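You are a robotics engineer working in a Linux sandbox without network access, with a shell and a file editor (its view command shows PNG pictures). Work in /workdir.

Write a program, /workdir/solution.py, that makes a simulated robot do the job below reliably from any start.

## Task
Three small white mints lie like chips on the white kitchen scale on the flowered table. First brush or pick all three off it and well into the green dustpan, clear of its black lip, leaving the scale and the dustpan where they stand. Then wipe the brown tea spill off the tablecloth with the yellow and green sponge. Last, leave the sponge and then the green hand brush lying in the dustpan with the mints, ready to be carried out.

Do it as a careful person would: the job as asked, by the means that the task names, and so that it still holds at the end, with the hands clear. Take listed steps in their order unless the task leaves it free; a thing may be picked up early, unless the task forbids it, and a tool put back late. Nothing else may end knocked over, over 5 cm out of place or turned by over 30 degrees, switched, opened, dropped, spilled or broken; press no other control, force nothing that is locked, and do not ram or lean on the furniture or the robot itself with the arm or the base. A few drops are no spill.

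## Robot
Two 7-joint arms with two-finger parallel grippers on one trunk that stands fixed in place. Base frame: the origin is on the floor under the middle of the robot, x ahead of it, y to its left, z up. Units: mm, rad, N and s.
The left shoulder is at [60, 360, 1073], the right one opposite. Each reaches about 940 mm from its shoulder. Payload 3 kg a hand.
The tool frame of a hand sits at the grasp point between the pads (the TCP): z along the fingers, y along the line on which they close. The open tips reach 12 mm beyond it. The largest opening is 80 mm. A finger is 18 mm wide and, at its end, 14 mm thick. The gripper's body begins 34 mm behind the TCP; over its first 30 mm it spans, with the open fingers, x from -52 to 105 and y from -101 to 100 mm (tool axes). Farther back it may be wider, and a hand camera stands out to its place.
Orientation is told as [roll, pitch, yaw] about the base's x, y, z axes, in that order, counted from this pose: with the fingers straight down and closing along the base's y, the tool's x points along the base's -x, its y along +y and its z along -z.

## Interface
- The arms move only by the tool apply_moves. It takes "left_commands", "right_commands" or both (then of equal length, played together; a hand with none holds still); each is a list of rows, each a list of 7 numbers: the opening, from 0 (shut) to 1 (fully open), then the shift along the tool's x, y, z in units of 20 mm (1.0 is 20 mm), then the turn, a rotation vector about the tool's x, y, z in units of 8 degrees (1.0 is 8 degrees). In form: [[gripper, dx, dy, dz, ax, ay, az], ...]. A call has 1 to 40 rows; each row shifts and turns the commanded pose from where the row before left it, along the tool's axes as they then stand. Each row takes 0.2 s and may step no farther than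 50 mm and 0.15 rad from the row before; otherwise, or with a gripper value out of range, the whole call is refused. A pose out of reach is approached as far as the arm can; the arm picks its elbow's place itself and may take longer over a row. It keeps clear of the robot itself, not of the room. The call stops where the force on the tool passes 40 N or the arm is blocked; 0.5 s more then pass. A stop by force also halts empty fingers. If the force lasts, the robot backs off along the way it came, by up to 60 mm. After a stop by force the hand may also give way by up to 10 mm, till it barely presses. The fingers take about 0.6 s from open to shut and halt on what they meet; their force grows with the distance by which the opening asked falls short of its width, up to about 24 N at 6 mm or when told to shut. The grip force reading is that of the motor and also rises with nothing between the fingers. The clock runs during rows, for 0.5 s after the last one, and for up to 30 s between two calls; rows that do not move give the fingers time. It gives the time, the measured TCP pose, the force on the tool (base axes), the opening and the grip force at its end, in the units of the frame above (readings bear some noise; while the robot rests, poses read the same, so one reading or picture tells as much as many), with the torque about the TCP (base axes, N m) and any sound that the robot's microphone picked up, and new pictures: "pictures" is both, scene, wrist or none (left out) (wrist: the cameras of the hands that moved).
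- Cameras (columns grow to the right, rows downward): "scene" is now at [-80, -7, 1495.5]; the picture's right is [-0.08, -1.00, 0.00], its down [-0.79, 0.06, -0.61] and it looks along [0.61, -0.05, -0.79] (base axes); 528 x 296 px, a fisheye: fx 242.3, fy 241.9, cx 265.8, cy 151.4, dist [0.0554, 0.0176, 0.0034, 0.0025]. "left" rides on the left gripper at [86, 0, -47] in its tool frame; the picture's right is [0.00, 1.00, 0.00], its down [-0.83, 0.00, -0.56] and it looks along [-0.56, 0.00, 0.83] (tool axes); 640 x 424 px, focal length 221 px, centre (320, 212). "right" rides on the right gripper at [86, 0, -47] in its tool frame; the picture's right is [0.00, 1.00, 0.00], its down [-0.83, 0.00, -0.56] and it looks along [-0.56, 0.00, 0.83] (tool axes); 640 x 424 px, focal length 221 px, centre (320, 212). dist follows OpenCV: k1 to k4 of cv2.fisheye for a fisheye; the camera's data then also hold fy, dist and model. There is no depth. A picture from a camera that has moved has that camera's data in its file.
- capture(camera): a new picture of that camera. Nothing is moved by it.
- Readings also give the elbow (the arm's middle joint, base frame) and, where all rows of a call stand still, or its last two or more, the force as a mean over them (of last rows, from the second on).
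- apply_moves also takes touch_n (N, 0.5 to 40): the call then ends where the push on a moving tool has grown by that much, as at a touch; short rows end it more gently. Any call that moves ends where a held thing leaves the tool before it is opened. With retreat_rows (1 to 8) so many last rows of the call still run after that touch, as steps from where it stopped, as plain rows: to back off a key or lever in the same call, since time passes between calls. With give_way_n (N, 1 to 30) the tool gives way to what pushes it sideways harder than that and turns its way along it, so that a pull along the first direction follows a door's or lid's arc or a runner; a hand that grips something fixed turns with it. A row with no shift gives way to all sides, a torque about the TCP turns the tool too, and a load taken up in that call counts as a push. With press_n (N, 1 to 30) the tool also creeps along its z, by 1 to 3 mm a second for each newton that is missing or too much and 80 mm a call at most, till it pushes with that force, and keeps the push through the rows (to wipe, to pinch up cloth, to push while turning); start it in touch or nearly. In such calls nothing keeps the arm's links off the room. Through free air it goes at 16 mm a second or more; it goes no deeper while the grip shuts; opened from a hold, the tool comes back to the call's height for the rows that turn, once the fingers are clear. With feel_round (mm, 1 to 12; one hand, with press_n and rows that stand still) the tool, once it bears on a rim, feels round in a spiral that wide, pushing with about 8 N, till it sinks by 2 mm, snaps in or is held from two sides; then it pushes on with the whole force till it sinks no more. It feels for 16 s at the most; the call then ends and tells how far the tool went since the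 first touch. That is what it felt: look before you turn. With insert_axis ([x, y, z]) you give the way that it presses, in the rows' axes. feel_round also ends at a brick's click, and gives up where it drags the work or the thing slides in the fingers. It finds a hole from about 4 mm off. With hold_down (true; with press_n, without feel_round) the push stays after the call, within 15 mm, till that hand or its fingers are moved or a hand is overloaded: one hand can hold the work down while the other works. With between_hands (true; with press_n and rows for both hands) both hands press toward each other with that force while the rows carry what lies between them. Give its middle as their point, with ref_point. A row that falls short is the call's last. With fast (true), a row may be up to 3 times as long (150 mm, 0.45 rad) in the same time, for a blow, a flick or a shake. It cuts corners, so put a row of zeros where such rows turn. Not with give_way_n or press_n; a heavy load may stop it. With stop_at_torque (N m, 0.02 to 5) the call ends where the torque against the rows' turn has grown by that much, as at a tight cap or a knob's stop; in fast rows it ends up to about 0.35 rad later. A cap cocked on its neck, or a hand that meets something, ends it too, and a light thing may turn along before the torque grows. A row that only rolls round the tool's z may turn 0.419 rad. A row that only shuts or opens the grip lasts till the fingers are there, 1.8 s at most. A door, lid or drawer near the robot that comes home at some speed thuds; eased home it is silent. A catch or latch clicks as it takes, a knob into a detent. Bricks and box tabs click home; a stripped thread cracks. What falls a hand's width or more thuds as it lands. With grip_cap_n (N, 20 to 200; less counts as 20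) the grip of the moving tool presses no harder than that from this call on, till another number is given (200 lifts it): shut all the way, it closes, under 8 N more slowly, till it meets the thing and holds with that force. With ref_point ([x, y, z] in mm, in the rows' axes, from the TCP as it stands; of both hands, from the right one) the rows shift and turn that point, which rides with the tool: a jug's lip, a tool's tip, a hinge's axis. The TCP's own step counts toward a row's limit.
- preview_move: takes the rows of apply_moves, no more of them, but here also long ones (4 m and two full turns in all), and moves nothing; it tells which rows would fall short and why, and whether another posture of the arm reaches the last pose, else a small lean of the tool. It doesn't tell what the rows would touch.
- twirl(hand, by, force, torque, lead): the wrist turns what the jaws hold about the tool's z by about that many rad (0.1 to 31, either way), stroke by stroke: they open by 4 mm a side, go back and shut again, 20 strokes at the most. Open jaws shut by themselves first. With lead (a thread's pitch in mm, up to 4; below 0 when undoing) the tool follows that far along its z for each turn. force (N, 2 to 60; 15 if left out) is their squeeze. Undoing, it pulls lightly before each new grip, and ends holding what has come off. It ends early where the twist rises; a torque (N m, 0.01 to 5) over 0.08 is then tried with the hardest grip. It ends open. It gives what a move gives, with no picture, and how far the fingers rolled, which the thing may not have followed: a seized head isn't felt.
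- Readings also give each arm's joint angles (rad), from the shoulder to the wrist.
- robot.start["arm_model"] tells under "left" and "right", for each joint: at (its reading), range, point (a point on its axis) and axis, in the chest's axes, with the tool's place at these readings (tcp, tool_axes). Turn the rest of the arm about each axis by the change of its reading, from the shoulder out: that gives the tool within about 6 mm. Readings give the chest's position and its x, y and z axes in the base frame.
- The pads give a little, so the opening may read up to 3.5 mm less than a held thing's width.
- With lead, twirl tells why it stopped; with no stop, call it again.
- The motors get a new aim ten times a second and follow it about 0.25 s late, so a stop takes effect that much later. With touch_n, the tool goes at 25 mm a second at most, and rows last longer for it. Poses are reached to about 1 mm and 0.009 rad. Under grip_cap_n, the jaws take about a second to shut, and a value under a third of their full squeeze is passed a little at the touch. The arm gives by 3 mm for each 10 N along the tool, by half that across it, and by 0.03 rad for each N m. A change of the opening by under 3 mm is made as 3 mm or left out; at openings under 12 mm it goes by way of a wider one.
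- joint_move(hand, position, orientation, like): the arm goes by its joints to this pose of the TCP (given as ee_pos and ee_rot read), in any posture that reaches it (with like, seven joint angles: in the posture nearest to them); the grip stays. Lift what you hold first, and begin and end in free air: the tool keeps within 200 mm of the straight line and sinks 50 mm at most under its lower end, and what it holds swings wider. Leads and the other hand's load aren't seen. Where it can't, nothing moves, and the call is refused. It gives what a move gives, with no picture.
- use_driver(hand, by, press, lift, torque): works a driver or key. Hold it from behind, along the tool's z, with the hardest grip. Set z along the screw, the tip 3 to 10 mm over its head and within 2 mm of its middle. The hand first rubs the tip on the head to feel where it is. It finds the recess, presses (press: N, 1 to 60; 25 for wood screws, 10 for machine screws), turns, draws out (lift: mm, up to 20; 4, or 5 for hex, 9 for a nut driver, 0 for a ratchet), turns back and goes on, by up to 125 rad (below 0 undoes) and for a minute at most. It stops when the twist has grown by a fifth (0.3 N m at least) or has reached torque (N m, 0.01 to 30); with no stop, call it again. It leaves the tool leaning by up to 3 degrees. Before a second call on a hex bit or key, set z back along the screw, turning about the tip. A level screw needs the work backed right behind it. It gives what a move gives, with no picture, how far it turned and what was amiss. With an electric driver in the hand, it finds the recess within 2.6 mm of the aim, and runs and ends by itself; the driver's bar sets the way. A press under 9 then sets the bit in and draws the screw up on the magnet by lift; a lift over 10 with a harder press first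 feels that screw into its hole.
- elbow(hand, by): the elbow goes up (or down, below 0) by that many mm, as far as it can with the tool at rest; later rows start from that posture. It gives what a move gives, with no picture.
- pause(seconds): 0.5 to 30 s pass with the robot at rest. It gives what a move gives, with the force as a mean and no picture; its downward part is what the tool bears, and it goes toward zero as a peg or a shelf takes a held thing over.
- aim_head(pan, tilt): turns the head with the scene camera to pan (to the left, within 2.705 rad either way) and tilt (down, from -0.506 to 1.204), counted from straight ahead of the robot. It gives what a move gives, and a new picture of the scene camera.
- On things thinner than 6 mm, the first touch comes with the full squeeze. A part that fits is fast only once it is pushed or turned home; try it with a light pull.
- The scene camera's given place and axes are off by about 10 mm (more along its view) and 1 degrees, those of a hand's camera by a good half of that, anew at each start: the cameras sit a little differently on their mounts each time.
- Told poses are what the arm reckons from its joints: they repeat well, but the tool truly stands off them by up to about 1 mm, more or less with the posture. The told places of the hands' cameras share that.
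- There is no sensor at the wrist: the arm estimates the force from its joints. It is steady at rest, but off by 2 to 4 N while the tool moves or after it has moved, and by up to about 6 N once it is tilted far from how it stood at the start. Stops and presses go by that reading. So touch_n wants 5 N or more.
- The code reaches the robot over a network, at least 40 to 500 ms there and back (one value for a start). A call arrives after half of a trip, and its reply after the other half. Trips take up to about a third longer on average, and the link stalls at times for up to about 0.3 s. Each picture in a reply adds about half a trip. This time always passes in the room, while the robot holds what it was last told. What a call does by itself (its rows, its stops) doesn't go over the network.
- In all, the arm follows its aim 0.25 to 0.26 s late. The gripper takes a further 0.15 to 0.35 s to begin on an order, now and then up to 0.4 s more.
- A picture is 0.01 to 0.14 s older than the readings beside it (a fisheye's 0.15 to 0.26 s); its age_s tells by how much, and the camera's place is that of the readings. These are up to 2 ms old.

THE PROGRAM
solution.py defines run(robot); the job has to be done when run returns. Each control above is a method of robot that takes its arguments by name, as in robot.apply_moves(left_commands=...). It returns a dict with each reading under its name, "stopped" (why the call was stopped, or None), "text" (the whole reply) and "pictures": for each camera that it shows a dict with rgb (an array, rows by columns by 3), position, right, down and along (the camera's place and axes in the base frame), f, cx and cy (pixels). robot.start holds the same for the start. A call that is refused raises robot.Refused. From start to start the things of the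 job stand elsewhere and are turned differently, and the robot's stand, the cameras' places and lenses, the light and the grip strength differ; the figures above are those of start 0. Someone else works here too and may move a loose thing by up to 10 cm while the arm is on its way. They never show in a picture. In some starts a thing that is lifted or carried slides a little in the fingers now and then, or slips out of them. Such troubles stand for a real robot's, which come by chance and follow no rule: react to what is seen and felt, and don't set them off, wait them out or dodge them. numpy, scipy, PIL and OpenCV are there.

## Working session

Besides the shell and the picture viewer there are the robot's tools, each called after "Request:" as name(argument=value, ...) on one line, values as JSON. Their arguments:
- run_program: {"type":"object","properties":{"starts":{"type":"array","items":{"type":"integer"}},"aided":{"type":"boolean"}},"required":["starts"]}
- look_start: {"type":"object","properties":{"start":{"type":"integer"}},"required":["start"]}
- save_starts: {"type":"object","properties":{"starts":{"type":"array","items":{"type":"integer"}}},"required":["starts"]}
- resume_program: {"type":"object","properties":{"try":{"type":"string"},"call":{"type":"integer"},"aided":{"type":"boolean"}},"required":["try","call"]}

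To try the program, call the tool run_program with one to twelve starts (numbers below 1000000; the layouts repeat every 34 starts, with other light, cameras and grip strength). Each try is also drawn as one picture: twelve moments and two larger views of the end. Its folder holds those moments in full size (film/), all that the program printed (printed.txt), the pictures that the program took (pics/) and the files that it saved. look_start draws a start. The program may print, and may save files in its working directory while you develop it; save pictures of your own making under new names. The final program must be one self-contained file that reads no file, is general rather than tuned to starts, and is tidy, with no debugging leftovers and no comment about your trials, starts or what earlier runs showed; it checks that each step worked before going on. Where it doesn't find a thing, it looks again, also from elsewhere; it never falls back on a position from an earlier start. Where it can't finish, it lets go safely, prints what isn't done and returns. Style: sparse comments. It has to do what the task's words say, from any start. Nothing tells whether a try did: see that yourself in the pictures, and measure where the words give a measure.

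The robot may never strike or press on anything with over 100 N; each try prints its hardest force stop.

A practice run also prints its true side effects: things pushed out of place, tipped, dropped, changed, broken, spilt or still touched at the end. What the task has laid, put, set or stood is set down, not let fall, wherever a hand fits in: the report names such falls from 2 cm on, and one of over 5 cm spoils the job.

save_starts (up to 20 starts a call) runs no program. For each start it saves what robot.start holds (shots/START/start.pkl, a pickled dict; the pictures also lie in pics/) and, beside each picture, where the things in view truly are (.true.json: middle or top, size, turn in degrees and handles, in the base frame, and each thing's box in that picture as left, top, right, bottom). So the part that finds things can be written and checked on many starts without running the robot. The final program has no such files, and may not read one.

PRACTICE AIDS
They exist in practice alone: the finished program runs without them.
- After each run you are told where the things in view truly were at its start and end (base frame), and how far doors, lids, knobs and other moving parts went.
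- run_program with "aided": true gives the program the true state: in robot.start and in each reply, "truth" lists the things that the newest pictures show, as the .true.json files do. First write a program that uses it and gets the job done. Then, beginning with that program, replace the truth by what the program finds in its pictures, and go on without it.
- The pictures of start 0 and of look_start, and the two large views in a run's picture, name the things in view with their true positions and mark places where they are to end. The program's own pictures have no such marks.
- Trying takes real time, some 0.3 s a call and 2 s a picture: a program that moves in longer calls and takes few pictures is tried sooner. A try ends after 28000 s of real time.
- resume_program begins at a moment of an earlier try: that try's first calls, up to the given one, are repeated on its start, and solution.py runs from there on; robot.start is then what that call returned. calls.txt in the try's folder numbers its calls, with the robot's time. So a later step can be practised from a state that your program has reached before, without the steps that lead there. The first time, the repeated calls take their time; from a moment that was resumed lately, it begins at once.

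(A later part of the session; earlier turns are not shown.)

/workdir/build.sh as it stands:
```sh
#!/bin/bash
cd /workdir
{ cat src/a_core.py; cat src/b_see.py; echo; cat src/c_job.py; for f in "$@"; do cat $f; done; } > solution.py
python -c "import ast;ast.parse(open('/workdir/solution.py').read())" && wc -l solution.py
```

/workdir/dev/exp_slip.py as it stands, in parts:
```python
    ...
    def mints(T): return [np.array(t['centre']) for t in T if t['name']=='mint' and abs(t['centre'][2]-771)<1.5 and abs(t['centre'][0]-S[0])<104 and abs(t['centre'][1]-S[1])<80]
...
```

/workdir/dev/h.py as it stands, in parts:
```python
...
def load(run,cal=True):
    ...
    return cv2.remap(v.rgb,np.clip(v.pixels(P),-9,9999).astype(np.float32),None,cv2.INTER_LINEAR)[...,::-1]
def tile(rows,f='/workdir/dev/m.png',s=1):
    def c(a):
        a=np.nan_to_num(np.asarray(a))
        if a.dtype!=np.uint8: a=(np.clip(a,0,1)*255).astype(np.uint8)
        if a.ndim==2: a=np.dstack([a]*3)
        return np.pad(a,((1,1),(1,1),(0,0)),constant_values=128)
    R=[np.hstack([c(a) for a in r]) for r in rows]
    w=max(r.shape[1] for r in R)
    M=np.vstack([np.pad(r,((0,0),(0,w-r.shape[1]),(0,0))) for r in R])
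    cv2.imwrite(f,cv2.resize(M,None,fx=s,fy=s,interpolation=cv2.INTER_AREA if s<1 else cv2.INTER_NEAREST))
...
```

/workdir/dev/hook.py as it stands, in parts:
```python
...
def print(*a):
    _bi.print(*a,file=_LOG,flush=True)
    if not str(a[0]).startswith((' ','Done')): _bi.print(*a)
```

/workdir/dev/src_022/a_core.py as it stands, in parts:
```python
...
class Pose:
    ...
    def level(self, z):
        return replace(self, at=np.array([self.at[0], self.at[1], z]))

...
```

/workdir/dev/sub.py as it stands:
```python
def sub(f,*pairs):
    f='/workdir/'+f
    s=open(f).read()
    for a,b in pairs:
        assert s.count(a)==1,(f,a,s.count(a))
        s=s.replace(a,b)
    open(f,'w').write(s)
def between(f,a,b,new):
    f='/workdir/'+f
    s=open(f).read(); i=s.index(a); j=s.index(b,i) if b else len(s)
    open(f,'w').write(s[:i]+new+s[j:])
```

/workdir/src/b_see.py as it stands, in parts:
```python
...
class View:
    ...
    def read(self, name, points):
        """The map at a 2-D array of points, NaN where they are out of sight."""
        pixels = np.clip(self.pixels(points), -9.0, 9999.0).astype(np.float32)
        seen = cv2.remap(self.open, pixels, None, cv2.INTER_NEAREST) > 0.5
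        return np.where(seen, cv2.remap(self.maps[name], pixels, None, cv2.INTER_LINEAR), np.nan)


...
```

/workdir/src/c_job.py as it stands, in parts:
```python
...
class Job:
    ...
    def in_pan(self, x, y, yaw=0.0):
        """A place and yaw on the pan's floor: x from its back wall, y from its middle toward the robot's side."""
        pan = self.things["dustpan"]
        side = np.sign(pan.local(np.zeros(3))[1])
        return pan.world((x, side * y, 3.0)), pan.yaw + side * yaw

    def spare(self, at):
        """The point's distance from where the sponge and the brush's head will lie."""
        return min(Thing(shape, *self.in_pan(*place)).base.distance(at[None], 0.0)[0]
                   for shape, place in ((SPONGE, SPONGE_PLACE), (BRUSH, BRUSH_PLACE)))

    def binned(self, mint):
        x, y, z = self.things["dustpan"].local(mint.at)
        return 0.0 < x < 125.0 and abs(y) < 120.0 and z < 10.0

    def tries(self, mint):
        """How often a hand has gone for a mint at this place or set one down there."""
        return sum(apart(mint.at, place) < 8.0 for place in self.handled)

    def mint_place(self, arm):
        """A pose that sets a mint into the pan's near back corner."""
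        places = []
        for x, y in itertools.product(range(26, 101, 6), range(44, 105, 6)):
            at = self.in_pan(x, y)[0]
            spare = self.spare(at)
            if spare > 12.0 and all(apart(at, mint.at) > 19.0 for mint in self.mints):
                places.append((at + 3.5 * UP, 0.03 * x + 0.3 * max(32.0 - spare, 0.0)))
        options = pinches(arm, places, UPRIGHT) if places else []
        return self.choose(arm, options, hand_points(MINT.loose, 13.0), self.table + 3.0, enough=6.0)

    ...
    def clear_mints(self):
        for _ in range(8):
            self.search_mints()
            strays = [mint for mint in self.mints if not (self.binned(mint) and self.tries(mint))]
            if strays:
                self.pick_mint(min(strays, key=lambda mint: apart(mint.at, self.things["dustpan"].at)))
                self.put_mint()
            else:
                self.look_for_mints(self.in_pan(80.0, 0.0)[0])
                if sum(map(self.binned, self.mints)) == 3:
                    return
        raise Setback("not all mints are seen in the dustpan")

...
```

Request:
run_program(starts=[20,21,22,23,24,25,26,27,28,29])

```text
start 20: the program ran to its end; ended at 379 s after 177 calls; force stops 0; side effects: none; picture: runs/026_start20/film.png
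truly, at the start (base frame, mm): mint middle [578.0, -271.0, 771.0], turned -147.0 degrees; dustpan middle [500.0, 192.0, 782.0], turned 90.0 degrees; mint middle [578.0, -225.0, 771.0], turned -156.0 degrees; mint middle [460.0, -278.0, 771.0], turned -18.0 degrees; sponge middle [390.0, -67.0, 766.0]; hand brush middle [700.0, 59.0, 789.0], turned 90.0 degrees; kitchen scale middle [520.0, -210.0, 759.0], turned 90.0 degrees; marker pen middle [750.0, 240.0, 759.0], turned 102.0 degrees; tied handle middle [722.0, 464.0, 836.0]; kitchen scale tare button middle [606.0, -155.0, 769.0], slid to -0.0 (shut 0.0, open 2.0); single paper bucket middle [803.0, -192.0, 824.0], turned 100.0 degrees; finished bucket middle [720.0, 465.0, 825.0], turned 160.0 degrees; plastic bag middle [734.0, -416.0, 760.0]; paper bucket middle [698.0, -600.0, 840.0], turned 90.0 degrees; paper bucket middle [698.0, -600.0, 832.0], turned 30.0 degrees; paper bucket middle [698.0, -600.0, 824.0], turned 105.0 degrees
truly, at the end (base frame, mm): mint middle [405.0, 212.0, 757.0], turned -39.0 degrees; dustpan middle [500.0, 192.0, 782.0], turned 90.0 degrees; mint middle [425.0, 182.0, 756.0], turned -126.0 degrees; mint middle [419.0, 246.0, 757.0], turned 0.0 degrees; sponge middle [558.0, 272.0, 770.0]; hand brush middle [466.0, 224.0, 792.0], turned -13.0 degrees; paper bucket middle [698.0, -600.0, 840.0], turned 90.0 degrees; paper bucket middle [698.0, -600.0, 832.0], turned 30.0 degrees; paper bucket middle [698.0, -600.0, 824.0], turned 105.0 degrees; packing sleeve middle [698.0, -600.0, 845.0]
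truly, parts that move: kitchen scale tare button slides from 0 (shut) to 2 (open) mm: -0 at the start, -0 to -0 on the way, -0 at the end
Done: finding the things
Done: putting the mints in the dustpan
Done: wiping up the tea
Done: leaving the sponge in the dustpan
Done: leaving the brush in the dustpan

start 21: the program ran to its end; ended at 321 s after 176 calls; force stops 0; side effects: none; picture: runs/026_start21/film.png
truly, at the start (base frame, mm): mint middle [614.0, -209.0, 771.0], turned -125.0 degrees; dustpan middle [550.0, 142.0, 782.0], turned 90.0 degrees; mint middle [492.0, -254.0, 771.0], turned -5.0 degrees; mint middle [620.0, -269.0, 771.0], turned -166.0 degrees; sponge middle [476.0, -95.0, 766.0]; hand brush middle [750.0, 10.0, 789.0], turned 90.0 degrees; marker pen middle [800.0, 190.0, 759.0], turned 102.0 degrees; kitchen scale middle [570.0, -260.0, 759.0], turned 90.0 degrees; tied handle middle [772.0, 415.0, 836.0]; finished bucket middle [770.0, 415.0, 825.0], turned 160.0 degrees; kitchen scale tare button middle [656.0, -205.0, 769.0], slid to -0.0 (shut 0.0, open 2.0); long loose string middle [926.0, 106.0, 766.0]
truly, at the end (base frame, mm): mint middle [475.0, 133.0, 756.0], turned -61.0 degrees; dustpan middle [550.0, 142.0, 782.0], turned 90.0 degrees; mint middle [457.0, 163.0, 757.0], turned 101.0 degrees; mint middle [469.0, 200.0, 757.0], turned -152.0 degrees; sponge middle [606.0, 222.0, 770.0]; hand brush middle [518.0, 175.0, 792.0], turned -14.0 degrees
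truly, parts that move: kitchen scale tare button slides from 0 (shut) to 2 (open) mm: -0 at the start, -0 to -0 on the way, -0 at the end
Done: finding the things
Done: putting the mints in the dustpan
Done: wiping up the tea
Done: leaving the sponge in the dustpan
Done: leaving the brush in the dustpan

start 22: the program ran to its end; ended at 353 s after 173 calls; force stops 0; side effects: none; picture: runs/026_start22/film.png
truly, at the start (base frame, mm): mint middle [498.0, -271.0, 771.0], turned 76.0 degrees; dustpan middle [550.0, 192.0, 782.0], turned 90.0 degrees; mint middle [516.0, -187.0, 771.0], turned 107.0 degrees; mint middle [533.0, -289.0, 771.0], turned 169.0 degrees; sponge middle [490.0, -51.0, 766.0]; hand brush middle [750.0, 60.0, 789.0], turned 90.0 degrees; marker pen middle [800.0, 240.0, 759.0], turned 102.0 degrees; kitchen scale middle [570.0, -210.0, 759.0], turned 90.0 degrees; tied handle middle [772.0, 465.0, 836.0]; finished bucket middle [770.0, 465.0, 825.0], turned 160.0 degrees; paper bucket middle [748.0, -600.0, 840.0], turned 90.0 degrees; kitchen scale tare button middle [656.0, -155.0, 769.0], slid to -0.0 (shut 0.0, open 2.0); paper bucket middle [748.0, -600.0, 832.0], turned 30.0 degrees; paper bucket middle [748.0, -600.0, 824.0], turned 105.0 degrees; long loose string middle [926.0, 156.0, 766.0]; packing sleeve middle [748.0, -600.0, 845.0]
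truly, at the end (base frame, mm): mint middle [455.0, 214.0, 757.0], turned -126.0 degrees; dustpan middle [550.0, 192.0, 782.0], turned 90.0 degrees; mint middle [475.0, 184.0, 756.0], turned 138.0 degrees; mint middle [469.0, 249.0, 757.0], turned -174.0 degrees; sponge middle [607.0, 272.0, 770.0]; hand brush middle [517.0, 225.0, 792.0], turned -14.0 degrees
truly, parts that move: kitchen scale tare button slides from 0 (shut) to 2 (open) mm: -0 at the start, -0 to -0 on the way, -0 at the end
Done: finding the things
Done: putting the mints in the dustpan
Done: wiping up the tea
Done: leaving the sponge in the dustpan
Done: leaving the brush in the dustpan

start 23: the program ran to its end; ended at 396 s after 191 calls; force stops 0; side effects: none; picture: runs/026_start23/film.png
truly, at the start (base frame, mm): mint middle [544.0, -170.0, 771.0], turned -28.0 degrees; dustpan middle [550.0, 242.0, 782.0], turned 90.0 degrees; sponge middle [486.0, 13.0, 766.0]; hand brush middle [750.0, 109.0, 789.0], turned 90.0 degrees; marker pen middle [800.0, 290.0, 759.0], turned 102.0 degrees; tied handle middle [772.0, 514.0, 836.0]; single paper bucket middle [853.0, -142.0, 824.0], turned 100.0 degrees; finished bucket middle [770.0, 515.0, 825.0], turned 160.0 degrees; kitchen scale middle [570.0, -160.0, 759.0], turned 90.0 degrees; kitchen scale tare button middle [656.0, -105.0, 769.0], slid to -0.0 (shut 0.0, open 2.0); plastic bag middle [784.0, -366.0, 760.0]; paper bucket middle [748.0, -550.0, 840.0], turned 90.0 degrees; paper bucket middle [748.0, -550.0, 832.0], turned 30.0 degrees; paper bucket middle [748.0, -550.0, 824.0], turned 105.0 degrees; packing sleeve middle [748.0, -550.0, 845.0]; long loose string middle [926.0, 206.0, 766.0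]
truly, at the end (base frame, mm): mint middle [471.0, 298.0, 757.0], turned -22.0 degrees; dustpan middle [550.0, 242.0, 782.0], turned 90.0 degrees; mint middle [458.0, 260.0, 757.0], turned 147.0 degrees; mint middle [477.0, 230.0, 756.0], turned -68.0 degrees; sponge middle [606.0, 319.0, 770.0]; hand brush middle [518.0, 271.0, 792.0], turned -14.0 degrees
truly, parts that move: kitchen scale tare button slides from 0 (shut) to 2 (open) mm: -0 at the start, -0 to -0 on the way, -0 at the end
Done: finding the things
Done: putting the mints in the dustpan
Done: wiping up the tea
Done: leaving the sponge in the dustpan
Done: leaving the brush in the dustpan

start 24: the program ran to its end; ended at 339 s after 177 calls; force stops 0; side effects: none; picture: runs/026_start24/film.png
truly, at the start (base frame, mm): mint middle [673.0, -289.0, 771.0], turned -49.0 degrees; dustpan middle [600.0, 142.0, 782.0], turned 90.0 degrees; mint middle [570.0, -186.0, 771.0], turned 69.0 degrees; mint middle [621.0, -255.0, 771.0], turned -122.0 degrees; sponge middle [520.0, -80.0, 766.0]; hand brush middle [778.0, 46.0, 789.0], turned 88.0 degrees; kitchen scale middle [620.0, -260.0, 759.0], turned 90.0 degrees; tied handle middle [822.0, 415.0, 836.0]; finished bucket middle [820.0, 415.0, 825.0], turned 160.0 degrees; kitchen scale tare button middle [706.0, -205.0, 769.0], slid to -0.0 (shut 0.0, open 2.0); marker pen middle [850.0, 190.0, 759.0], turned 102.0 degrees
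truly, at the end (base frame, mm): mint middle [522.0, 195.0, 757.0], turned -26.0 degrees; dustpan middle [600.0, 142.0, 782.0], turned 90.0 degrees; mint middle [527.0, 132.0, 756.0], turned 95.0 degrees; mint middle [509.0, 161.0, 757.0], turned -16.0 degrees; sponge middle [657.0, 221.0, 770.0]; hand brush middle [569.0, 174.0, 792.0], turned -14.0 degrees
truly, parts that move: kitchen scale tare button slides from 0 (shut) to 2 (open) mm: -0 at the start, -0 to -0 on the way, -0 at the end
Done: finding the things
Done: putting the mints in the dustpan
Done: wiping up the tea
Done: leaving the sponge in the dustpan
Done: leaving the brush in the dustpan

start 25: the program ran to its end; ended at 404 s after 178 calls; force stops 0; side effects: none; picture: runs/026_start25/film.png
truly, at the start (base frame, mm): mint middle [573.0, -337.0, 771.0], turned 93.0 degrees; dustpan middle [600.0, 142.0, 782.0], turned 90.0 degrees; mint middle [540.0, -307.0, 771.0], turned 57.0 degrees; mint middle [605.0, -317.0, 771.0], turned 42.0 degrees; sponge middle [543.0, -107.0, 766.0]; hand brush middle [800.0, 9.0, 789.0], turned 90.0 degrees; kitchen scale middle [620.0, -260.0, 759.0], turned 90.0 degrees; marker pen middle [850.0, 190.0, 759.0], turned 102.0 degrees; kitchen scale tare button middle [706.0, -205.0, 769.0], slid to -0.0 (shut 0.0, open 2.0)
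truly, at the end (base frame, mm): mint middle [520.0, 197.0, 757.0], turned 119.0 degrees; dustpan middle [600.0, 142.0, 782.0], turned 90.0 degrees; mint middle [526.0, 131.0, 756.0], turned 55.0 degrees; mint middle [510.0, 161.0, 757.0], turned 153.0 degrees; sponge middle [658.0, 221.0, 770.0]; hand brush middle [568.0, 173.0, 792.0], turned -14.0 degrees
truly, parts that move: kitchen scale tare button slides from 0 (shut) to 2 (open) mm: -0 at the start, -0 to -0 on the way, -0 at the end
Done: finding the things
Done: putting the mints in the dustpan
Done: wiping up the tea
Done: leaving the sponge in the dustpan
Done: leaving the brush in the dustpan

start 26: the program ran to its end; ended at 423 s after 182 calls; force stops 0; side effects: none; picture: runs/026_start26/film.png
truly, at the start (base frame, mm): mint middle [578.0, -271.0, 771.0], turned 39.0 degrees; dustpan middle [500.0, 142.0, 782.0], turned 90.0 degrees; mint middle [566.0, -220.0, 771.0], turned -123.0 degrees; mint middle [555.0, -321.0, 771.0], turned 36.0 degrees; sponge middle [432.0, -108.0, 766.0]; hand brush middle [700.0, 9.0, 789.0], turned 90.0 degrees; marker pen middle [750.0, 190.0, 759.0], turned 102.0 degrees; tied handle middle [722.0, 414.0, 836.0]; paper bucket middle [698.0, -650.0, 840.0], turned 90.0 degrees; paper bucket middle [698.0, -650.0, 832.0], turned 30.0 degrees; paper bucket middle [698.0, -650.0, 824.0], turned 105.0 degrees; packing sleeve middle [698.0, -650.0, 845.0]; kitchen scale middle [520.0, -260.0, 759.0], turned 90.0 degrees; finished bucket middle [720.0, 415.0, 825.0], turned 160.0 degrees; long loose string middle [876.0, 106.0, 766.0]; plastic bag middle [734.0, -466.0, 760.0]
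truly, at the end (base frame, mm): dustpan middle [500.0, 141.0, 782.0], turned 90.0 degrees; mint middle [461.0, 199.0, 757.0], turned -70.0 degrees; mint middle [420.0, 201.0, 757.0], turned 58.0 degrees; sponge middle [557.0, 221.0, 770.0]; hand brush middle [467.0, 175.0, 784.0], turned -21.0 degrees; kitchen scale middle [520.0, -260.0, 759.0], turned 90.0 degrees; paper bucket middle [698.0, -650.0, 840.0], turned 90.0 degrees; paper bucket middle [698.0, -650.0, 832.0], turned 30.0 degrees; paper bucket middle [698.0, -650.0, 824.0], turned 105.0 degrees; packing sleeve middle [698.0, -650.0, 845.0]
truly, parts that move: kitchen scale tare button slides from 0 (shut) to 2 (open) mm: -0 at the start, -0 to -0 on the way, -0 at the end
Done: finding the things
Done: putting the mints in the dustpan
Done: wiping up the tea
Done: leaving the sponge in the dustpan
Done: leaving the brush in the dustpan

start 27: the program ran to its end; ended at 378 s after 187 calls; force stops 0; side effects: none; picture: runs/026_start27/film.png
truly, at the start (base frame, mm): mint middle [497.0, -283.0, 771.0], turned -104.0 degrees; dustpan middle [550.0, 142.0, 782.0], turned 90.0 degrees; mint middle [535.0, -322.0, 771.0], turned 69.0 degrees; mint middle [501.0, -332.0, 771.0], turned 62.0 degrees; sponge middle [493.0, -117.0, 766.0]; hand brush middle [750.0, 10.0, 789.0], turned 90.0 degrees; kitchen scale middle [570.0, -260.0, 759.0], turned 90.0 degrees; kitchen scale tare button middle [656.0, -205.0, 769.0], slid to -0.0 (shut 0.0, open 2.0); single paper bucket middle [853.0, -241.0, 824.0], turned 101.0 degrees; plastic bag middle [784.0, -465.0, 760.0]; paper bucket middle [748.0, -650.0, 840.0], turned 90.0 degrees; paper bucket middle [748.0, -650.0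, 832.0], turned 30.0 degrees; paper bucket middle [748.0, -650.0, 824.0], turned 105.0 degrees; packing sleeve middle [748.0, -650.0, 845.0]; marker pen middle [800.0, 190.0, 759.0], turned 102.0 degrees; tied handle middle [772.0, 415.0, 836.0]
truly, at the end (base frame, mm): mint middle [477.0, 134.0, 756.0], turned -59.0 degrees; dustpan middle [550.0, 142.0, 782.0], turned 90.0 degrees; mint middle [458.0, 163.0, 757.0], turned -167.0 degrees; mint middle [470.0, 199.0, 757.0], turned 81.0 degrees; sponge middle [606.0, 222.0, 770.0]; hand brush middle [519.0, 174.0, 792.0], turned -14.0 degrees
truly, parts that move: kitchen scale tare button slides from 0 (shut) to 2 (open) mm: -0 at the start, -0 to -0 on the way, -0 at the end
Done: finding the things
Setback: the mint is no longer there
Done: putting the mints in the dustpan
Done: wiping up the tea
Done: leaving the sponge in the dustpan
Done: leaving the brush in the dustpan

start 28: the program ran to its end; ended at 386 s after 171 calls; force stops 0; side effects: none; picture: runs/026_start28/film.png
truly, at the start (base frame, mm): mint middle [556.0, -167.0, 771.0], turned 6.0 degrees; dustpan middle [500.0, 192.0, 782.0], turned 90.0 degrees; mint middle [574.0, -217.0, 771.0], turned 88.0 degrees; mint middle [440.0, -271.0, 771.0], turned 144.0 degrees; sponge middle [423.0, -56.0, 766.0]; hand brush middle [700.0, 60.0, 789.0], turned 90.0 degrees; kitchen scale middle [520.0, -210.0, 759.0], turned 90.0 degrees; marker pen middle [750.0, 240.0, 759.0], turned 102.0 degrees; kitchen scale tare button middle [606.0, -155.0, 769.0], slid to -0.0 (shut 0.0, open 2.0); long loose string middle [876.0, 156.0, 766.0]; long loose string middle [887.0, 174.0, 762.0]; tied handle middle [722.0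, 465.0, 836.0]; long loose string middle [878.0, 78.0, 760.0]; single paper bucket middle [803.0, -191.0, 824.0], turned 101.0 degrees; long loose string middle [905.0, 76.0, 765.0]; long loose string middle [891.0, 290.0, 759.0]
truly, at the end (base frame, mm): mint middle [427.0, 178.0, 756.0], turned 38.0 degrees; dustpan middle [500.0, 192.0, 782.0], turned 90.0 degrees; mint middle [410.0, 209.0, 757.0], turned -171.0 degrees; mint middle [419.0, 244.0, 757.0], turned 160.0 degrees; sponge middle [555.0, 270.0, 770.0]; hand brush middle [469.0, 222.0, 792.0], turned -13.0 degrees; paper bucket middle [698.0, -600.0, 840.0], turned 90.0 degrees; paper bucket middle [698.0, -600.0, 832.0], turned 30.0 degrees; paper bucket middle [698.0, -600.0, 824.0], turned 105.0 degrees; packing sleeve middle [698.0, -600.0, 845.0]
truly, parts that move: kitchen scale tare button slides from 0 (shut) to 2 (open) mm: -0 at the start, -0 to -0 on the way, -0 at the end
Done: finding the things
Done: putting the mints in the dustpan
Done: wiping up the tea
Done: leaving the sponge in the dustpan
Done: leaving the brush in the dustpan

start 29: the program ran to its end; ended at 401 s after 181 calls; force stops 0; side effects: none; picture: runs/026_start29/film.png
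truly, at the start (base frame, mm): mint middle [475.0, -279.0, 771.0], turned -161.0 degrees; dustpan middle [500.0, 142.0, 782.0], turned 90.0 degrees; mint middle [509.0, -307.0, 771.0], turned 25.0 degrees; mint middle [471.0, -320.0, 771.0], turned -21.0 degrees; sponge middle [460.0, -95.0, 766.0]; hand brush middle [700.0, 9.0, 789.0], turned 90.0 degrees; marker pen middle [750.0, 190.0, 759.0], turned 102.0 degrees; kitchen scale middle [520.0, -260.0, 759.0], turned 90.0 degrees; tied handle middle [722.0, 414.0, 836.0]; kitchen scale tare button middle [606.0, -205.0, 769.0], slid to -0.0 (shut 0.0, open 2.0); finished bucket middle [720.0, 415.0, 825.0], turned 160.0 degrees; long loose string middle [876.0, 106.0, 766.0]; single paper bucket middle [803.0, -242.0, 824.0], turned 100.0 degrees; paper bucket middle [698.0, -650.0, 840.0], turned 90.0 degrees; long loose string middle [888.0, 124.0, 762.0]; paper bucket middle [698.0, -650.0, 832.0], turned 30.0 degrees
truly, at the end (base frame, mm): mint middle [425.0, 135.0, 756.0], turned -161.0 degrees; dustpan middle [500.0, 142.0, 782.0], turned 90.0 degrees; mint middle [406.0, 162.0, 757.0], turned 141.0 degrees; mint middle [420.0, 200.0, 757.0], turned 1.0 degrees; sponge middle [554.0, 221.0, 770.0]; hand brush middle [466.0, 174.0, 792.0], turned -13.0 degrees; kitchen scale middle [520.0, -260.0, 759.0], turned 90.0 degrees; paper bucket middle [698.0, -650.0, 840.0], turned 90.0 degrees; paper bucket middle [698.0, -650.0, 832.0], turned 30.0 degrees; paper bucket middle [698.0, -650.0, 824.0], turned 105.0 degrees; packing sleeve middle [698.0, -650.0, 845.0]
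truly, parts that move: kitchen scale tare button slides from 0 (shut) to 2 (open) mm: -0 at the start, -0 to -0 on the way, -0 at the end
Done: finding the things
Done: putting the mints in the dustpan
Done: wiping up the tea
Done: leaving the sponge in the dustpan
Done: leaving the brush in the dustpan
```

```bash
cd /workdir; ls runs/026_start26/pics | grep png | tr '\n' ' '; echo; tail -n +45 runs/026_start26/calls.txt | cut -c1-170 | head -70
```

```text
000_left.png 000_right.png 000_scene.png 004_left.png 006_left.png 009_left.png 011_left.png 015_right.png 018_right.png 020_right.png 023_right.png 026_right.png 028_right.png 031_right.png 035_right.png 062_right.png 093_right.png 123_left.png 125_left.png 127_left.png 130_left.png 132_left.png 134_left.png 138_left.png 158_left.png 160_left.png 177_left.png 179_left.png 181_left.png 184_left.png 186_left.png 188_left.png 190_left.png 192_left.png 206_left.png 208_left.png 210_left.png 212_left.png 215_left.png 217_left.png 219_left.png 
45 104.5 s apply_moves
46 106.0 s apply_moves
47 106.5 s capture
48 109.6 s apply_moves
49 112.7 s apply_moves
50 114.2 s apply_moves
51 116.1 s apply_moves
52 118.2 s apply_moves
53 120.9 s apply_moves
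54 122.4 s apply_moves
55 125.0 s apply_moves
56 126.5 s apply_moves
57 128.8 s apply_moves
58 130.5 s apply_moves
59 132.2 s apply_moves
60 134.1 s apply_moves
61 135.6 s apply_moves
62 137.1 s apply_moves
63 138.6 s apply_moves
64 140.1 s apply_moves
65 143.4 s apply_moves
66 144.9 s apply_moves
67 147.2 s apply_moves
68 149.4 s apply_moves
69 154.1 s apply_moves
70 155.6 s apply_moves
71 156.0 s capture
72 159.1 s apply_moves
73 162.0 s apply_moves
74 163.5 s apply_moves
75 165.1 s apply_moves
76 166.9 s apply_moves
77 169.6 s apply_moves
78 171.1 s apply_moves
79 173.8 s apply_moves
80 175.3 s apply_moves
81 176.8 s apply_moves
82 179.1 s apply_moves
83 180.8 s apply_moves
84 182.6 s apply_moves
85 184.7 s apply_moves
86 186.2 s apply_moves
87 187.7 s apply_moves
88 189.2 s apply_moves
89 190.7 s apply_moves
90 192.2 s apply_moves
91 195.6 s apply_moves
92 197.1 s apply_moves
93 199.4 s apply_moves
94 205.1 s apply_moves
95 208.4 s apply_moves
96 208.9 s capture
97 213.6 s apply_moves
98 214.0 s capture
99 218.1 s apply_moves
100 218.5 s capture
101 222.1 s apply_moves
102 222.5 s capture
103 227.0 s apply_moves
104 227.4 s capture
105 231.4 s apply_moves
106 231.8 s capture
107 234.9 s apply_moves
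108 236.5 s apply_moves
109 236.9 s capture
110 241.0 s apply_moves
111 244.1 s apply_moves
112 246.2 s apply_moves
113 251.5 s apply_moves
114 254.4 s apply_moves
```

```bash
cd /workdir; cat > dev/vp.py <<'E'
import sys,cv2,numpy as np,glob
# vp.py cols scale run:name,name ...   (name: picture number, or -k for the k-th last)
ims=[]
for a in sys.argv[3:]:
    d,ii=a.split(':'); P=sorted(glob.glob(f'runs/{d}/pics/*.png'))
    for i in ii.split(','):
        f=P[int(i)] if i[0]=='-' else [p for p in P if p.split('/')[-1].startswith(i)][0]
        im=cv2.imread(f); cv2.putText(im,f"{d} {f.split('/')[-1]}",(3,16),0,.6,(0,255,255),2); ims.append(im)
c=int(sys.argv[1])
while len(ims)%c: ims.append(ims[0]*0)
M=np.vstack([np.hstack(ims[i:i+c]) for i in range(0,len(ims),c)]); s=float(sys.argv[2])
cv2.imwrite('dev/m.png',cv2.resize(M,None,fx=s,fy=s,interpolation=cv2.INTER_AREA))
E
python dev/vp.py 3 0.8 026_start26:125,186,192,206,208,210,215,217,219
```

```text
(no output)
```

View /workdir/dev/m.png

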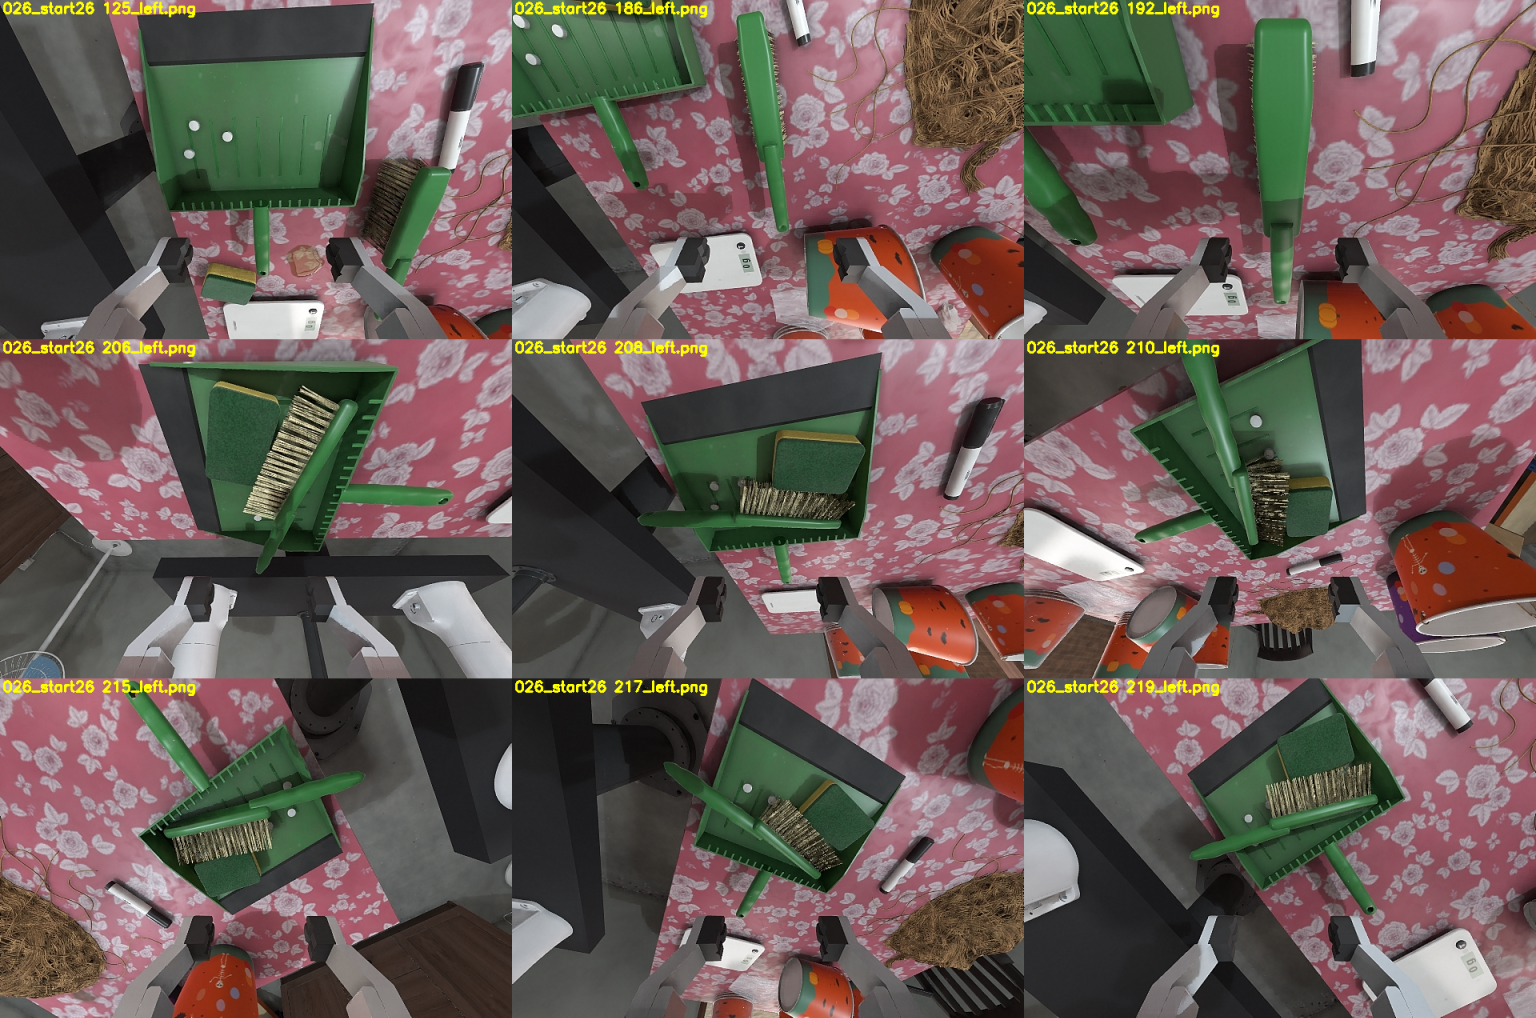

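```bash
cd /workdir; ./build.sh dev/hook.py
```

```text
1207 solution.py
```

Request:
run_program(starts=[26], aided=true)

```text
start 26: the program ran to its end; ended at 397 s after 174 calls; force stops 0; side effects: none; picture: runs/027_start26/film.png
truly, at the start (base frame, mm): mint middle [578.0, -271.0, 771.0], turned 39.0 degrees; dustpan middle [500.0, 142.0, 782.0], turned 90.0 degrees; mint middle [566.0, -220.0, 771.0], turned -123.0 degrees; mint middle [555.0, -321.0, 771.0], turned 36.0 degrees; sponge middle [432.0, -108.0, 766.0]; hand brush middle [700.0, 9.0, 789.0], turned 90.0 degrees; marker pen middle [750.0, 190.0, 759.0], turned 102.0 degrees; tied handle middle [722.0, 414.0, 836.0]; paper bucket middle [698.0, -650.0, 840.0], turned 90.0 degrees; paper bucket middle [698.0, -650.0, 832.0], turned 30.0 degrees; paper bucket middle [698.0, -650.0, 824.0], turned 105.0 degrees; packing sleeve middle [698.0, -650.0, 845.0]; kitchen scale middle [520.0, -260.0, 759.0], turned 90.0 degrees; finished bucket middle [720.0, 415.0, 825.0], turned 160.0 degrees; long loose string middle [876.0, 106.0, 766.0]; plastic bag middle [734.0, -466.0, 760.0]
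truly, at the end (base frame, mm): mint middle [406.0, 163.0, 757.0], turned 152.0 degrees; dustpan middle [500.0, 142.0, 782.0], turned 90.0 degrees; mint middle [424.0, 133.0, 756.0], turned -71.0 degrees; mint middle [419.0, 199.0, 757.0], turned 58.0 degrees; sponge middle [557.0, 222.0, 770.0]; hand brush middle [467.0, 173.0, 792.0], turned -14.0 degrees; kitchen scale middle [520.0, -260.0, 759.0], turned 90.0 degrees; paper bucket middle [698.0, -650.0, 840.0], turned 90.0 degrees; paper bucket middle [698.0, -650.0, 832.0], turned 30.0 degrees; paper bucket middle [698.0, -650.0, 824.0], turned 105.0 degrees; packing sleeve middle [698.0, -650.0, 845.0]
truly, parts that move: kitchen scale tare button slides from 0 (shut) to 2 (open) mm: -0 at the start, -0 to -0 on the way, -0 at the end
```

```bash
cd /workdir; ls runs/026_start26/film; python - <<'E'
import json,cv2,numpy as np,glob
d='/workdir/runs/026_start26/pics/'
print(open(d+'125_left.json').read()[:600])
E
sed -n 24,46p runs/026_start26/calls.txt | tr '\n' ';'; echo; grep -v "fit\|look" runs/027_start26/log.txt | sed -n 22,62p | cut -c1-140
```

```text
00_0s.png
01_30s.png
02_56s.png
03_79s.png
04_95s.png
05_121s.png
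06_143s.png
07_185s.png
08_222s.png
09_284s.png
10_338s.png
11_423s.png
{"position": [501.7, 237.2, 979.5], "right": [0.9994, -0.0358, -0.0029], "down": [-0.0308, -0.8971, 0.4407], "along": [-0.0183, -0.4404, -0.8976], "f": 221.2, "cx": 320.0, "cy": 212.0, "age_s": 0.045}
24 56.3 s capture;25 62.5 s apply_moves;26 64.0 s apply_moves;27 64.4 s capture;28 67.5 s apply_moves;29 70.4 s apply_moves;30 71.9 s apply_moves;31 73.6 s apply_moves;32 75.5 s apply_moves;33 78.9 s apply_moves;34 80.4 s apply_moves;35 81.9 s apply_moves;36 84.2 s apply_moves;37 86.0 s apply_moves;38 87.7 s apply_moves;39 89.6 s apply_moves;40 91.3 s apply_moves;41 94.6 s apply_moves;42 96.1 s apply_moves;43 98.4 s apply_moves;44 101.0 s apply_moves;45 104.5 s apply_moves;46 106.0 s apply_moves;
    63.7 r 3 rows  -> (566 -221 821.0) yaw 45 pitch -0 gap 35.9 gf 0.0 F [3.0, -0.2, -0.1] elb 1330 [2s]
 * mint_gone False [0.0s]
    67.2 r 10 rows {'touch_n': 8.0} -> (566 -221 792.2) yaw 44 pitch 0 gap 35.9 gf 0.1 F [1.8, -1.7, -0.6] elb 1314 [3s]
    70.1 r 10 rows {'touch_n': 6.0} -> (566 -220 780.4) yaw 44 pitch 0 gap 35.9 gf 0.1 F [1.1, -1.7, 0.1] elb 1307 [4s]
    71.6 r 3 rows  -> (566 -220 780.5) yaw 44 pitch 0 gap 35.9 gf 0.1 F [1.2, -1.8, 0.0] elb 1307 [2s]
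    73.4 r 1 rows {'grip_cap_n': 20.0} -> (566 -220 780.5) yaw 44 pitch 0 gap 10.8 gf 21.6 F [1.0, -1.7, 0.1] elb 1307 [3s]
 * choose right ('(426 133 768.6) yaw 96 pitch 0', 'room 5.3 slack 161') [0.4s]
    75.3 r 3 rows  -> (565 -220 800.7) yaw 44 pitch -0 gap 10.8 gf 21.8 F [3.2, -0.8, 1.5] elb 1319 [4s]
    78.6 r 12 rows  -> (435 -45 801.4) yaw 74 pitch 0 gap 10.8 gf 22.1 F [1.3, -0.9, 0.7] elb 1327 [7s]
    80.1 r 3 rows  -> (432 -46 786.9) yaw 74 pitch -0 gap 10.8 gf 21.9 F [1.5, 0.3, 0.4] elb 1320 [2s]
    81.6 r 3 rows  -> (428 -39 787.3) yaw 75 pitch 0 gap 10.8 gf 22.3 F [-0.1, -1.2, -1.0] elb 1319 [2s]
    83.9 r 7 rows  -> (404 66 786.4) yaw 85 pitch 0 gap 10.8 gf 22.2 F [2.7, -0.1, 0.4] elb 1290 [3s]
    85.6 r 4 rows  -> (403 66 815.7) yaw 85 pitch -0 gap 10.8 gf 22.4 F [3.3, 0.6, -1.3] elb 1307 [3s]
    87.3 r 4 rows  -> (398 90 815.7) yaw 88 pitch -0 gap 10.8 gf 21.5 F [-0.2, -0.3, -0.3] elb 1298 [2s]
    89.2 r 5 rows  -> (426 133 815.0) yaw 96 pitch 0 gap 10.8 gf 22.4 F [1.1, 1.1, -1.2] elb 1268 [3s]
    91.0 r 4 rows  -> (425 132 782.8) yaw 96 pitch 0 gap 10.8 gf 21.9 F [-0.9, -0.3, -0.8] elb 1252 [2s]
    94.2 r 12 rows {'touch_n': 6.0} -> (425 132 768.4) yaw 96 pitch 0 gap 10.8 gf 22.0 F [0.1, -0.3, -0.9] elb 1243 [4s]
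    95.8 r 1 rows {'grip_cap_n': 20.0} -> (425 132 768.5) yaw 96 pitch -0 gap 25.7 gf 0.1 F [1.7, 1.8, -1.5] elb 1243 [2s]
    98.1 r 7 rows  -> (425 133 829.0) yaw 96 pitch -0 gap 25.7 gf 0.1 F [0.1, -0.7, -1.7] elb 1277 [2s]
 * choose right ('(407 162 768.6) yaw 168 pitch 0', 'room 5.5 slack 97') [0.5s]
 * choose left ('(407 162 768.6) yaw -12 pitch 0', 'room 5.5 slack 101') [0.5s]
 * choose right ('(578 -272 783.4) yaw 55 pitch 0', 'room 35.8 slack 164') [0.0s]
   100.6 r 3 rows  -> (425 133 860.0) yaw 96 pitch -0 gap 35.6 gf 0.2 F [1.9, 0.5, -0.6] elb 1293 [2s]
   104.2 r 13 rows  -> (578 -273 859.3) yaw 54 pitch 0 gap 35.6 gf 0.2 F [0.6, -0.2, -0.8] elb 1348 [4s]
   105.7 r 3 rows  -> (578 -272 821.4) yaw 55 pitch 0 gap 35.6 gf 0.1 F [0.2, -0.4, 0.5] elb 1329 [1s]
 * mint_gone False [0.0s]
   109.2 r 10 rows {'touch_n': 8.0} -> (578 -272 792.1) yaw 55 pitch 0 gap 35.6 gf 0.0 F [2.2, -0.6, -1.0] elb 1312 [3s]
   112.1 r 10 rows {'touch_n': 6.0} -> (578 -272 780.4) yaw 54 pitch 0 gap 35.6 gf 0.0 F [2.3, -0.2, -0.3] elb 1306 [4s]
   113.6 r 3 rows  -> (578 -272 780.4) yaw 54 pitch 0 gap 35.6 gf 0.1 F [2.3, -0.3, -0.4] elb 1306 [4s]
   115.3 r 1 rows {'grip_cap_n': 20.0} -> (578 -272 780.5) yaw 54 pitch 0 gap 10.6 gf 22.8 F [2.7, 0.2, -0.2] elb 1306 [4s]
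 * choose right ('(407 162 768.6) yaw 168 pitch 0', 'room 5.5 slack 97') [0.5s]
   117.4 r 3 rows  -> (578 -272 786.8) yaw 54 pitch 0 gap 10.6 gf 22.5 F [-1.5, -0.3, -0.4] elb 1309 [4s]
   120.1 r 9 rows  -> (499 -151 787.3) yaw 90 pitch -0 gap 10.6 gf 22.2 F [1.3, -1.4, 0.0] elb 1319 [5s]
   121.6 r 3 rows  -> (501 -151 799.9) yaw 90 pitch -0 gap 10.6 gf 22.2 F [2.7, 0.7, -1.0] elb 1326 [3s]
   124.2 r 8 rows  -> (428 -39 799.7) yaw 122 pitch 0 gap 10.6 gf 22.0 F [1.2, -0.7, -2.4] elb 1320 [8s]
   125.7 r 3 rows  -> (429 -39 787.2) yaw 123 pitch -0 gap 10.6 gf 22.2 F [0.7, -1.6, -1.4] elb 1311 [3s]
   128.0 r 7 rows  -> (405 56 788.0) yaw 143 pitch -0 gap 10.6 gf 22.7 F [1.7, -2.2, 0.3] elb 1280 [4s]
   129.7 r 4 rows  -> (406 56 815.2) yaw 143 pitch 0 gap 10.6 gf 21.3 F [1.6, 0.4, -0.5] elb 1296 [3s]
   131.4 r 4 rows  -> (397 90 815.3) yaw 150 pitch -0 gap 10.6 gf 22.1 F [0.1, -0.9, -1.0] elb 1283 [3s]
   133.3 r 5 rows  -> (408 156 815.0) yaw 166 pitch -0 gap 10.6 gf 22.1 F [1.8, -0.1, 0.0] elb 1244 [3s]
   134.8 r 3 rows  -> (406 156 799.3) yaw 166 pitch -0 gap 10.6 gf 21.4 F [0.2, -0.9, -0.2] elb 1236 [2s]
```

```bash
cd /workdir; python - <<'E'
import json,cv2,numpy as np,glob
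d='/workdir/runs/026_start26/'
for n in ('123','125','127'):
    c=json.load(open(d+f'pics/{n}_left.json')); im=cv2.imread(d+f'pics/{n}_left.png')
    P=np.stack(np.meshgrid(np.arange(370,520,.5),np.arange(90,240,.5),[759.],indexing='ij'),-1)[:,:,0]
    L=(P-c['position'])@np.array([c['right'],c['down'],c['along']]).T
    px=(L[...,:2]/L[...,2:]*c['f']+[c['cx'],c['cy']]).astype(np.float32)
    cv2.imwrite(f'dev/r{n}.png',cv2.remap(im,px,None,cv2.INTER_LINEAR))
top=np.hstack([cv2.imread(f'dev/r{n}.png') for n in ('123','125','127')])
F=[cv2.imread(d+'film/'+f) for f in ('04_95s.png','05_121s.png','06_143s.png','07_185s.png','08_222s.png')]
print(F[0].shape)
F=[cv2.resize(f,(450,int(450*f.shape[0]/f.shape[1]))) for f in F[:4]]
cv2.imwrite('dev/m.png',np.vstack([top,np.hstack(F[:2]),np.hstack(F[2:])]))
E
```

```text
(400, 640, 3)
```

View /workdir/dev/m.png

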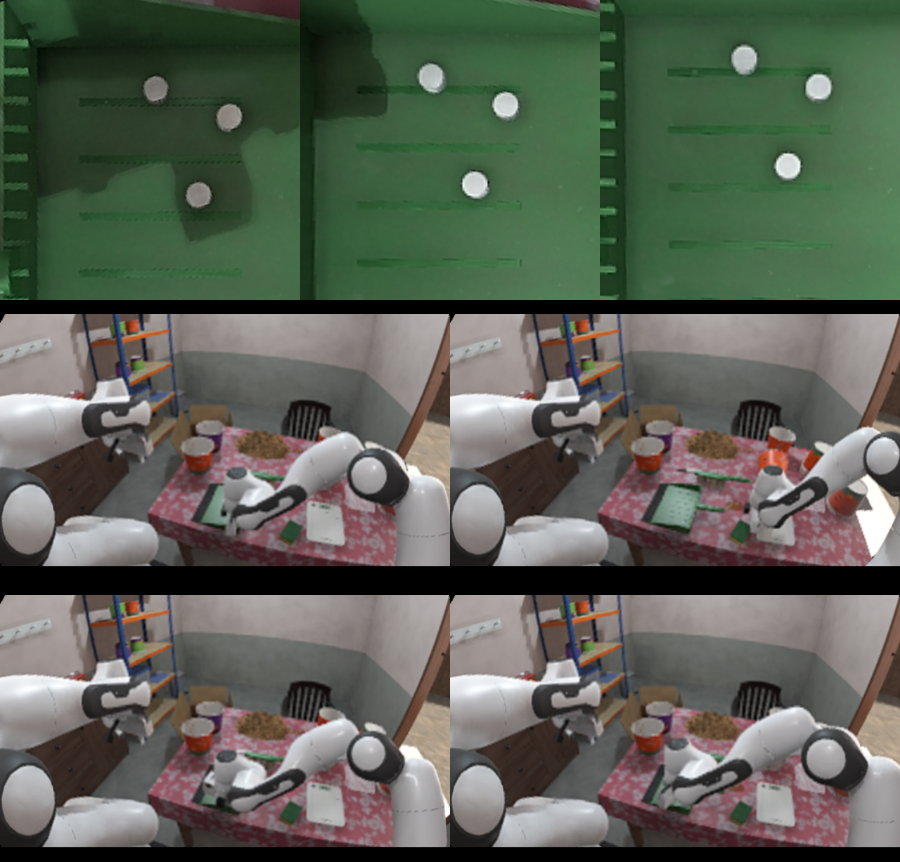

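```bash
cd /workdir; python - <<'E'
import sys; sys.path.insert(0,'dev')
from sub import sub, between
sub('src/c_job.py',
("""                if sum(map(self.binned, self.mints)) == 3:
                    return
""","""                if sum(map(self.stowed, self.mints)) == 3:
                    return
"""),
("""    def mint_place(self, arm):
""","""    def stowed(self, mint):
        \"\"\"Whether the mint is in the pan and either out of the way or already seen to.\"\"\"
        return self.binned(mint) and (self.spare(mint.at) > 12.0 or self.tries(mint) > 0)

    def mint_place(self, arm):
"""))
E
cat > dev/inject3.py <<'E'


# ---- the first mint is set down elsewhere in the pan than the program believes ----
_pm=Job.put_mint
def _pm2(self,state=[]):
    if state: return _pm(self)
    state.append(1)
    rng=np.random.default_rng(int(abs(self.robot.start['right_ee_pos'][1])*1000))
    goal=self.mint_place(self.arm); p=(rng.uniform(60,118),rng.uniform(-60,45))
    print('INJECT mint at',np.round(p))
    self.mint_place=lambda arm: replace(goal,at=self.in_pan(*p)[0]).level(goal.at[2])
    _pm(self); del self.mint_place
    at=goal.level(self.table+3).at
    self.mints[-1]=replace(self.mints[-1],at=at); self.handled[-1]=at
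Job.put_mint=_pm2
E
./build.sh dev/hook.py dev/inject3.py
```

```text
1226 solution.py
```

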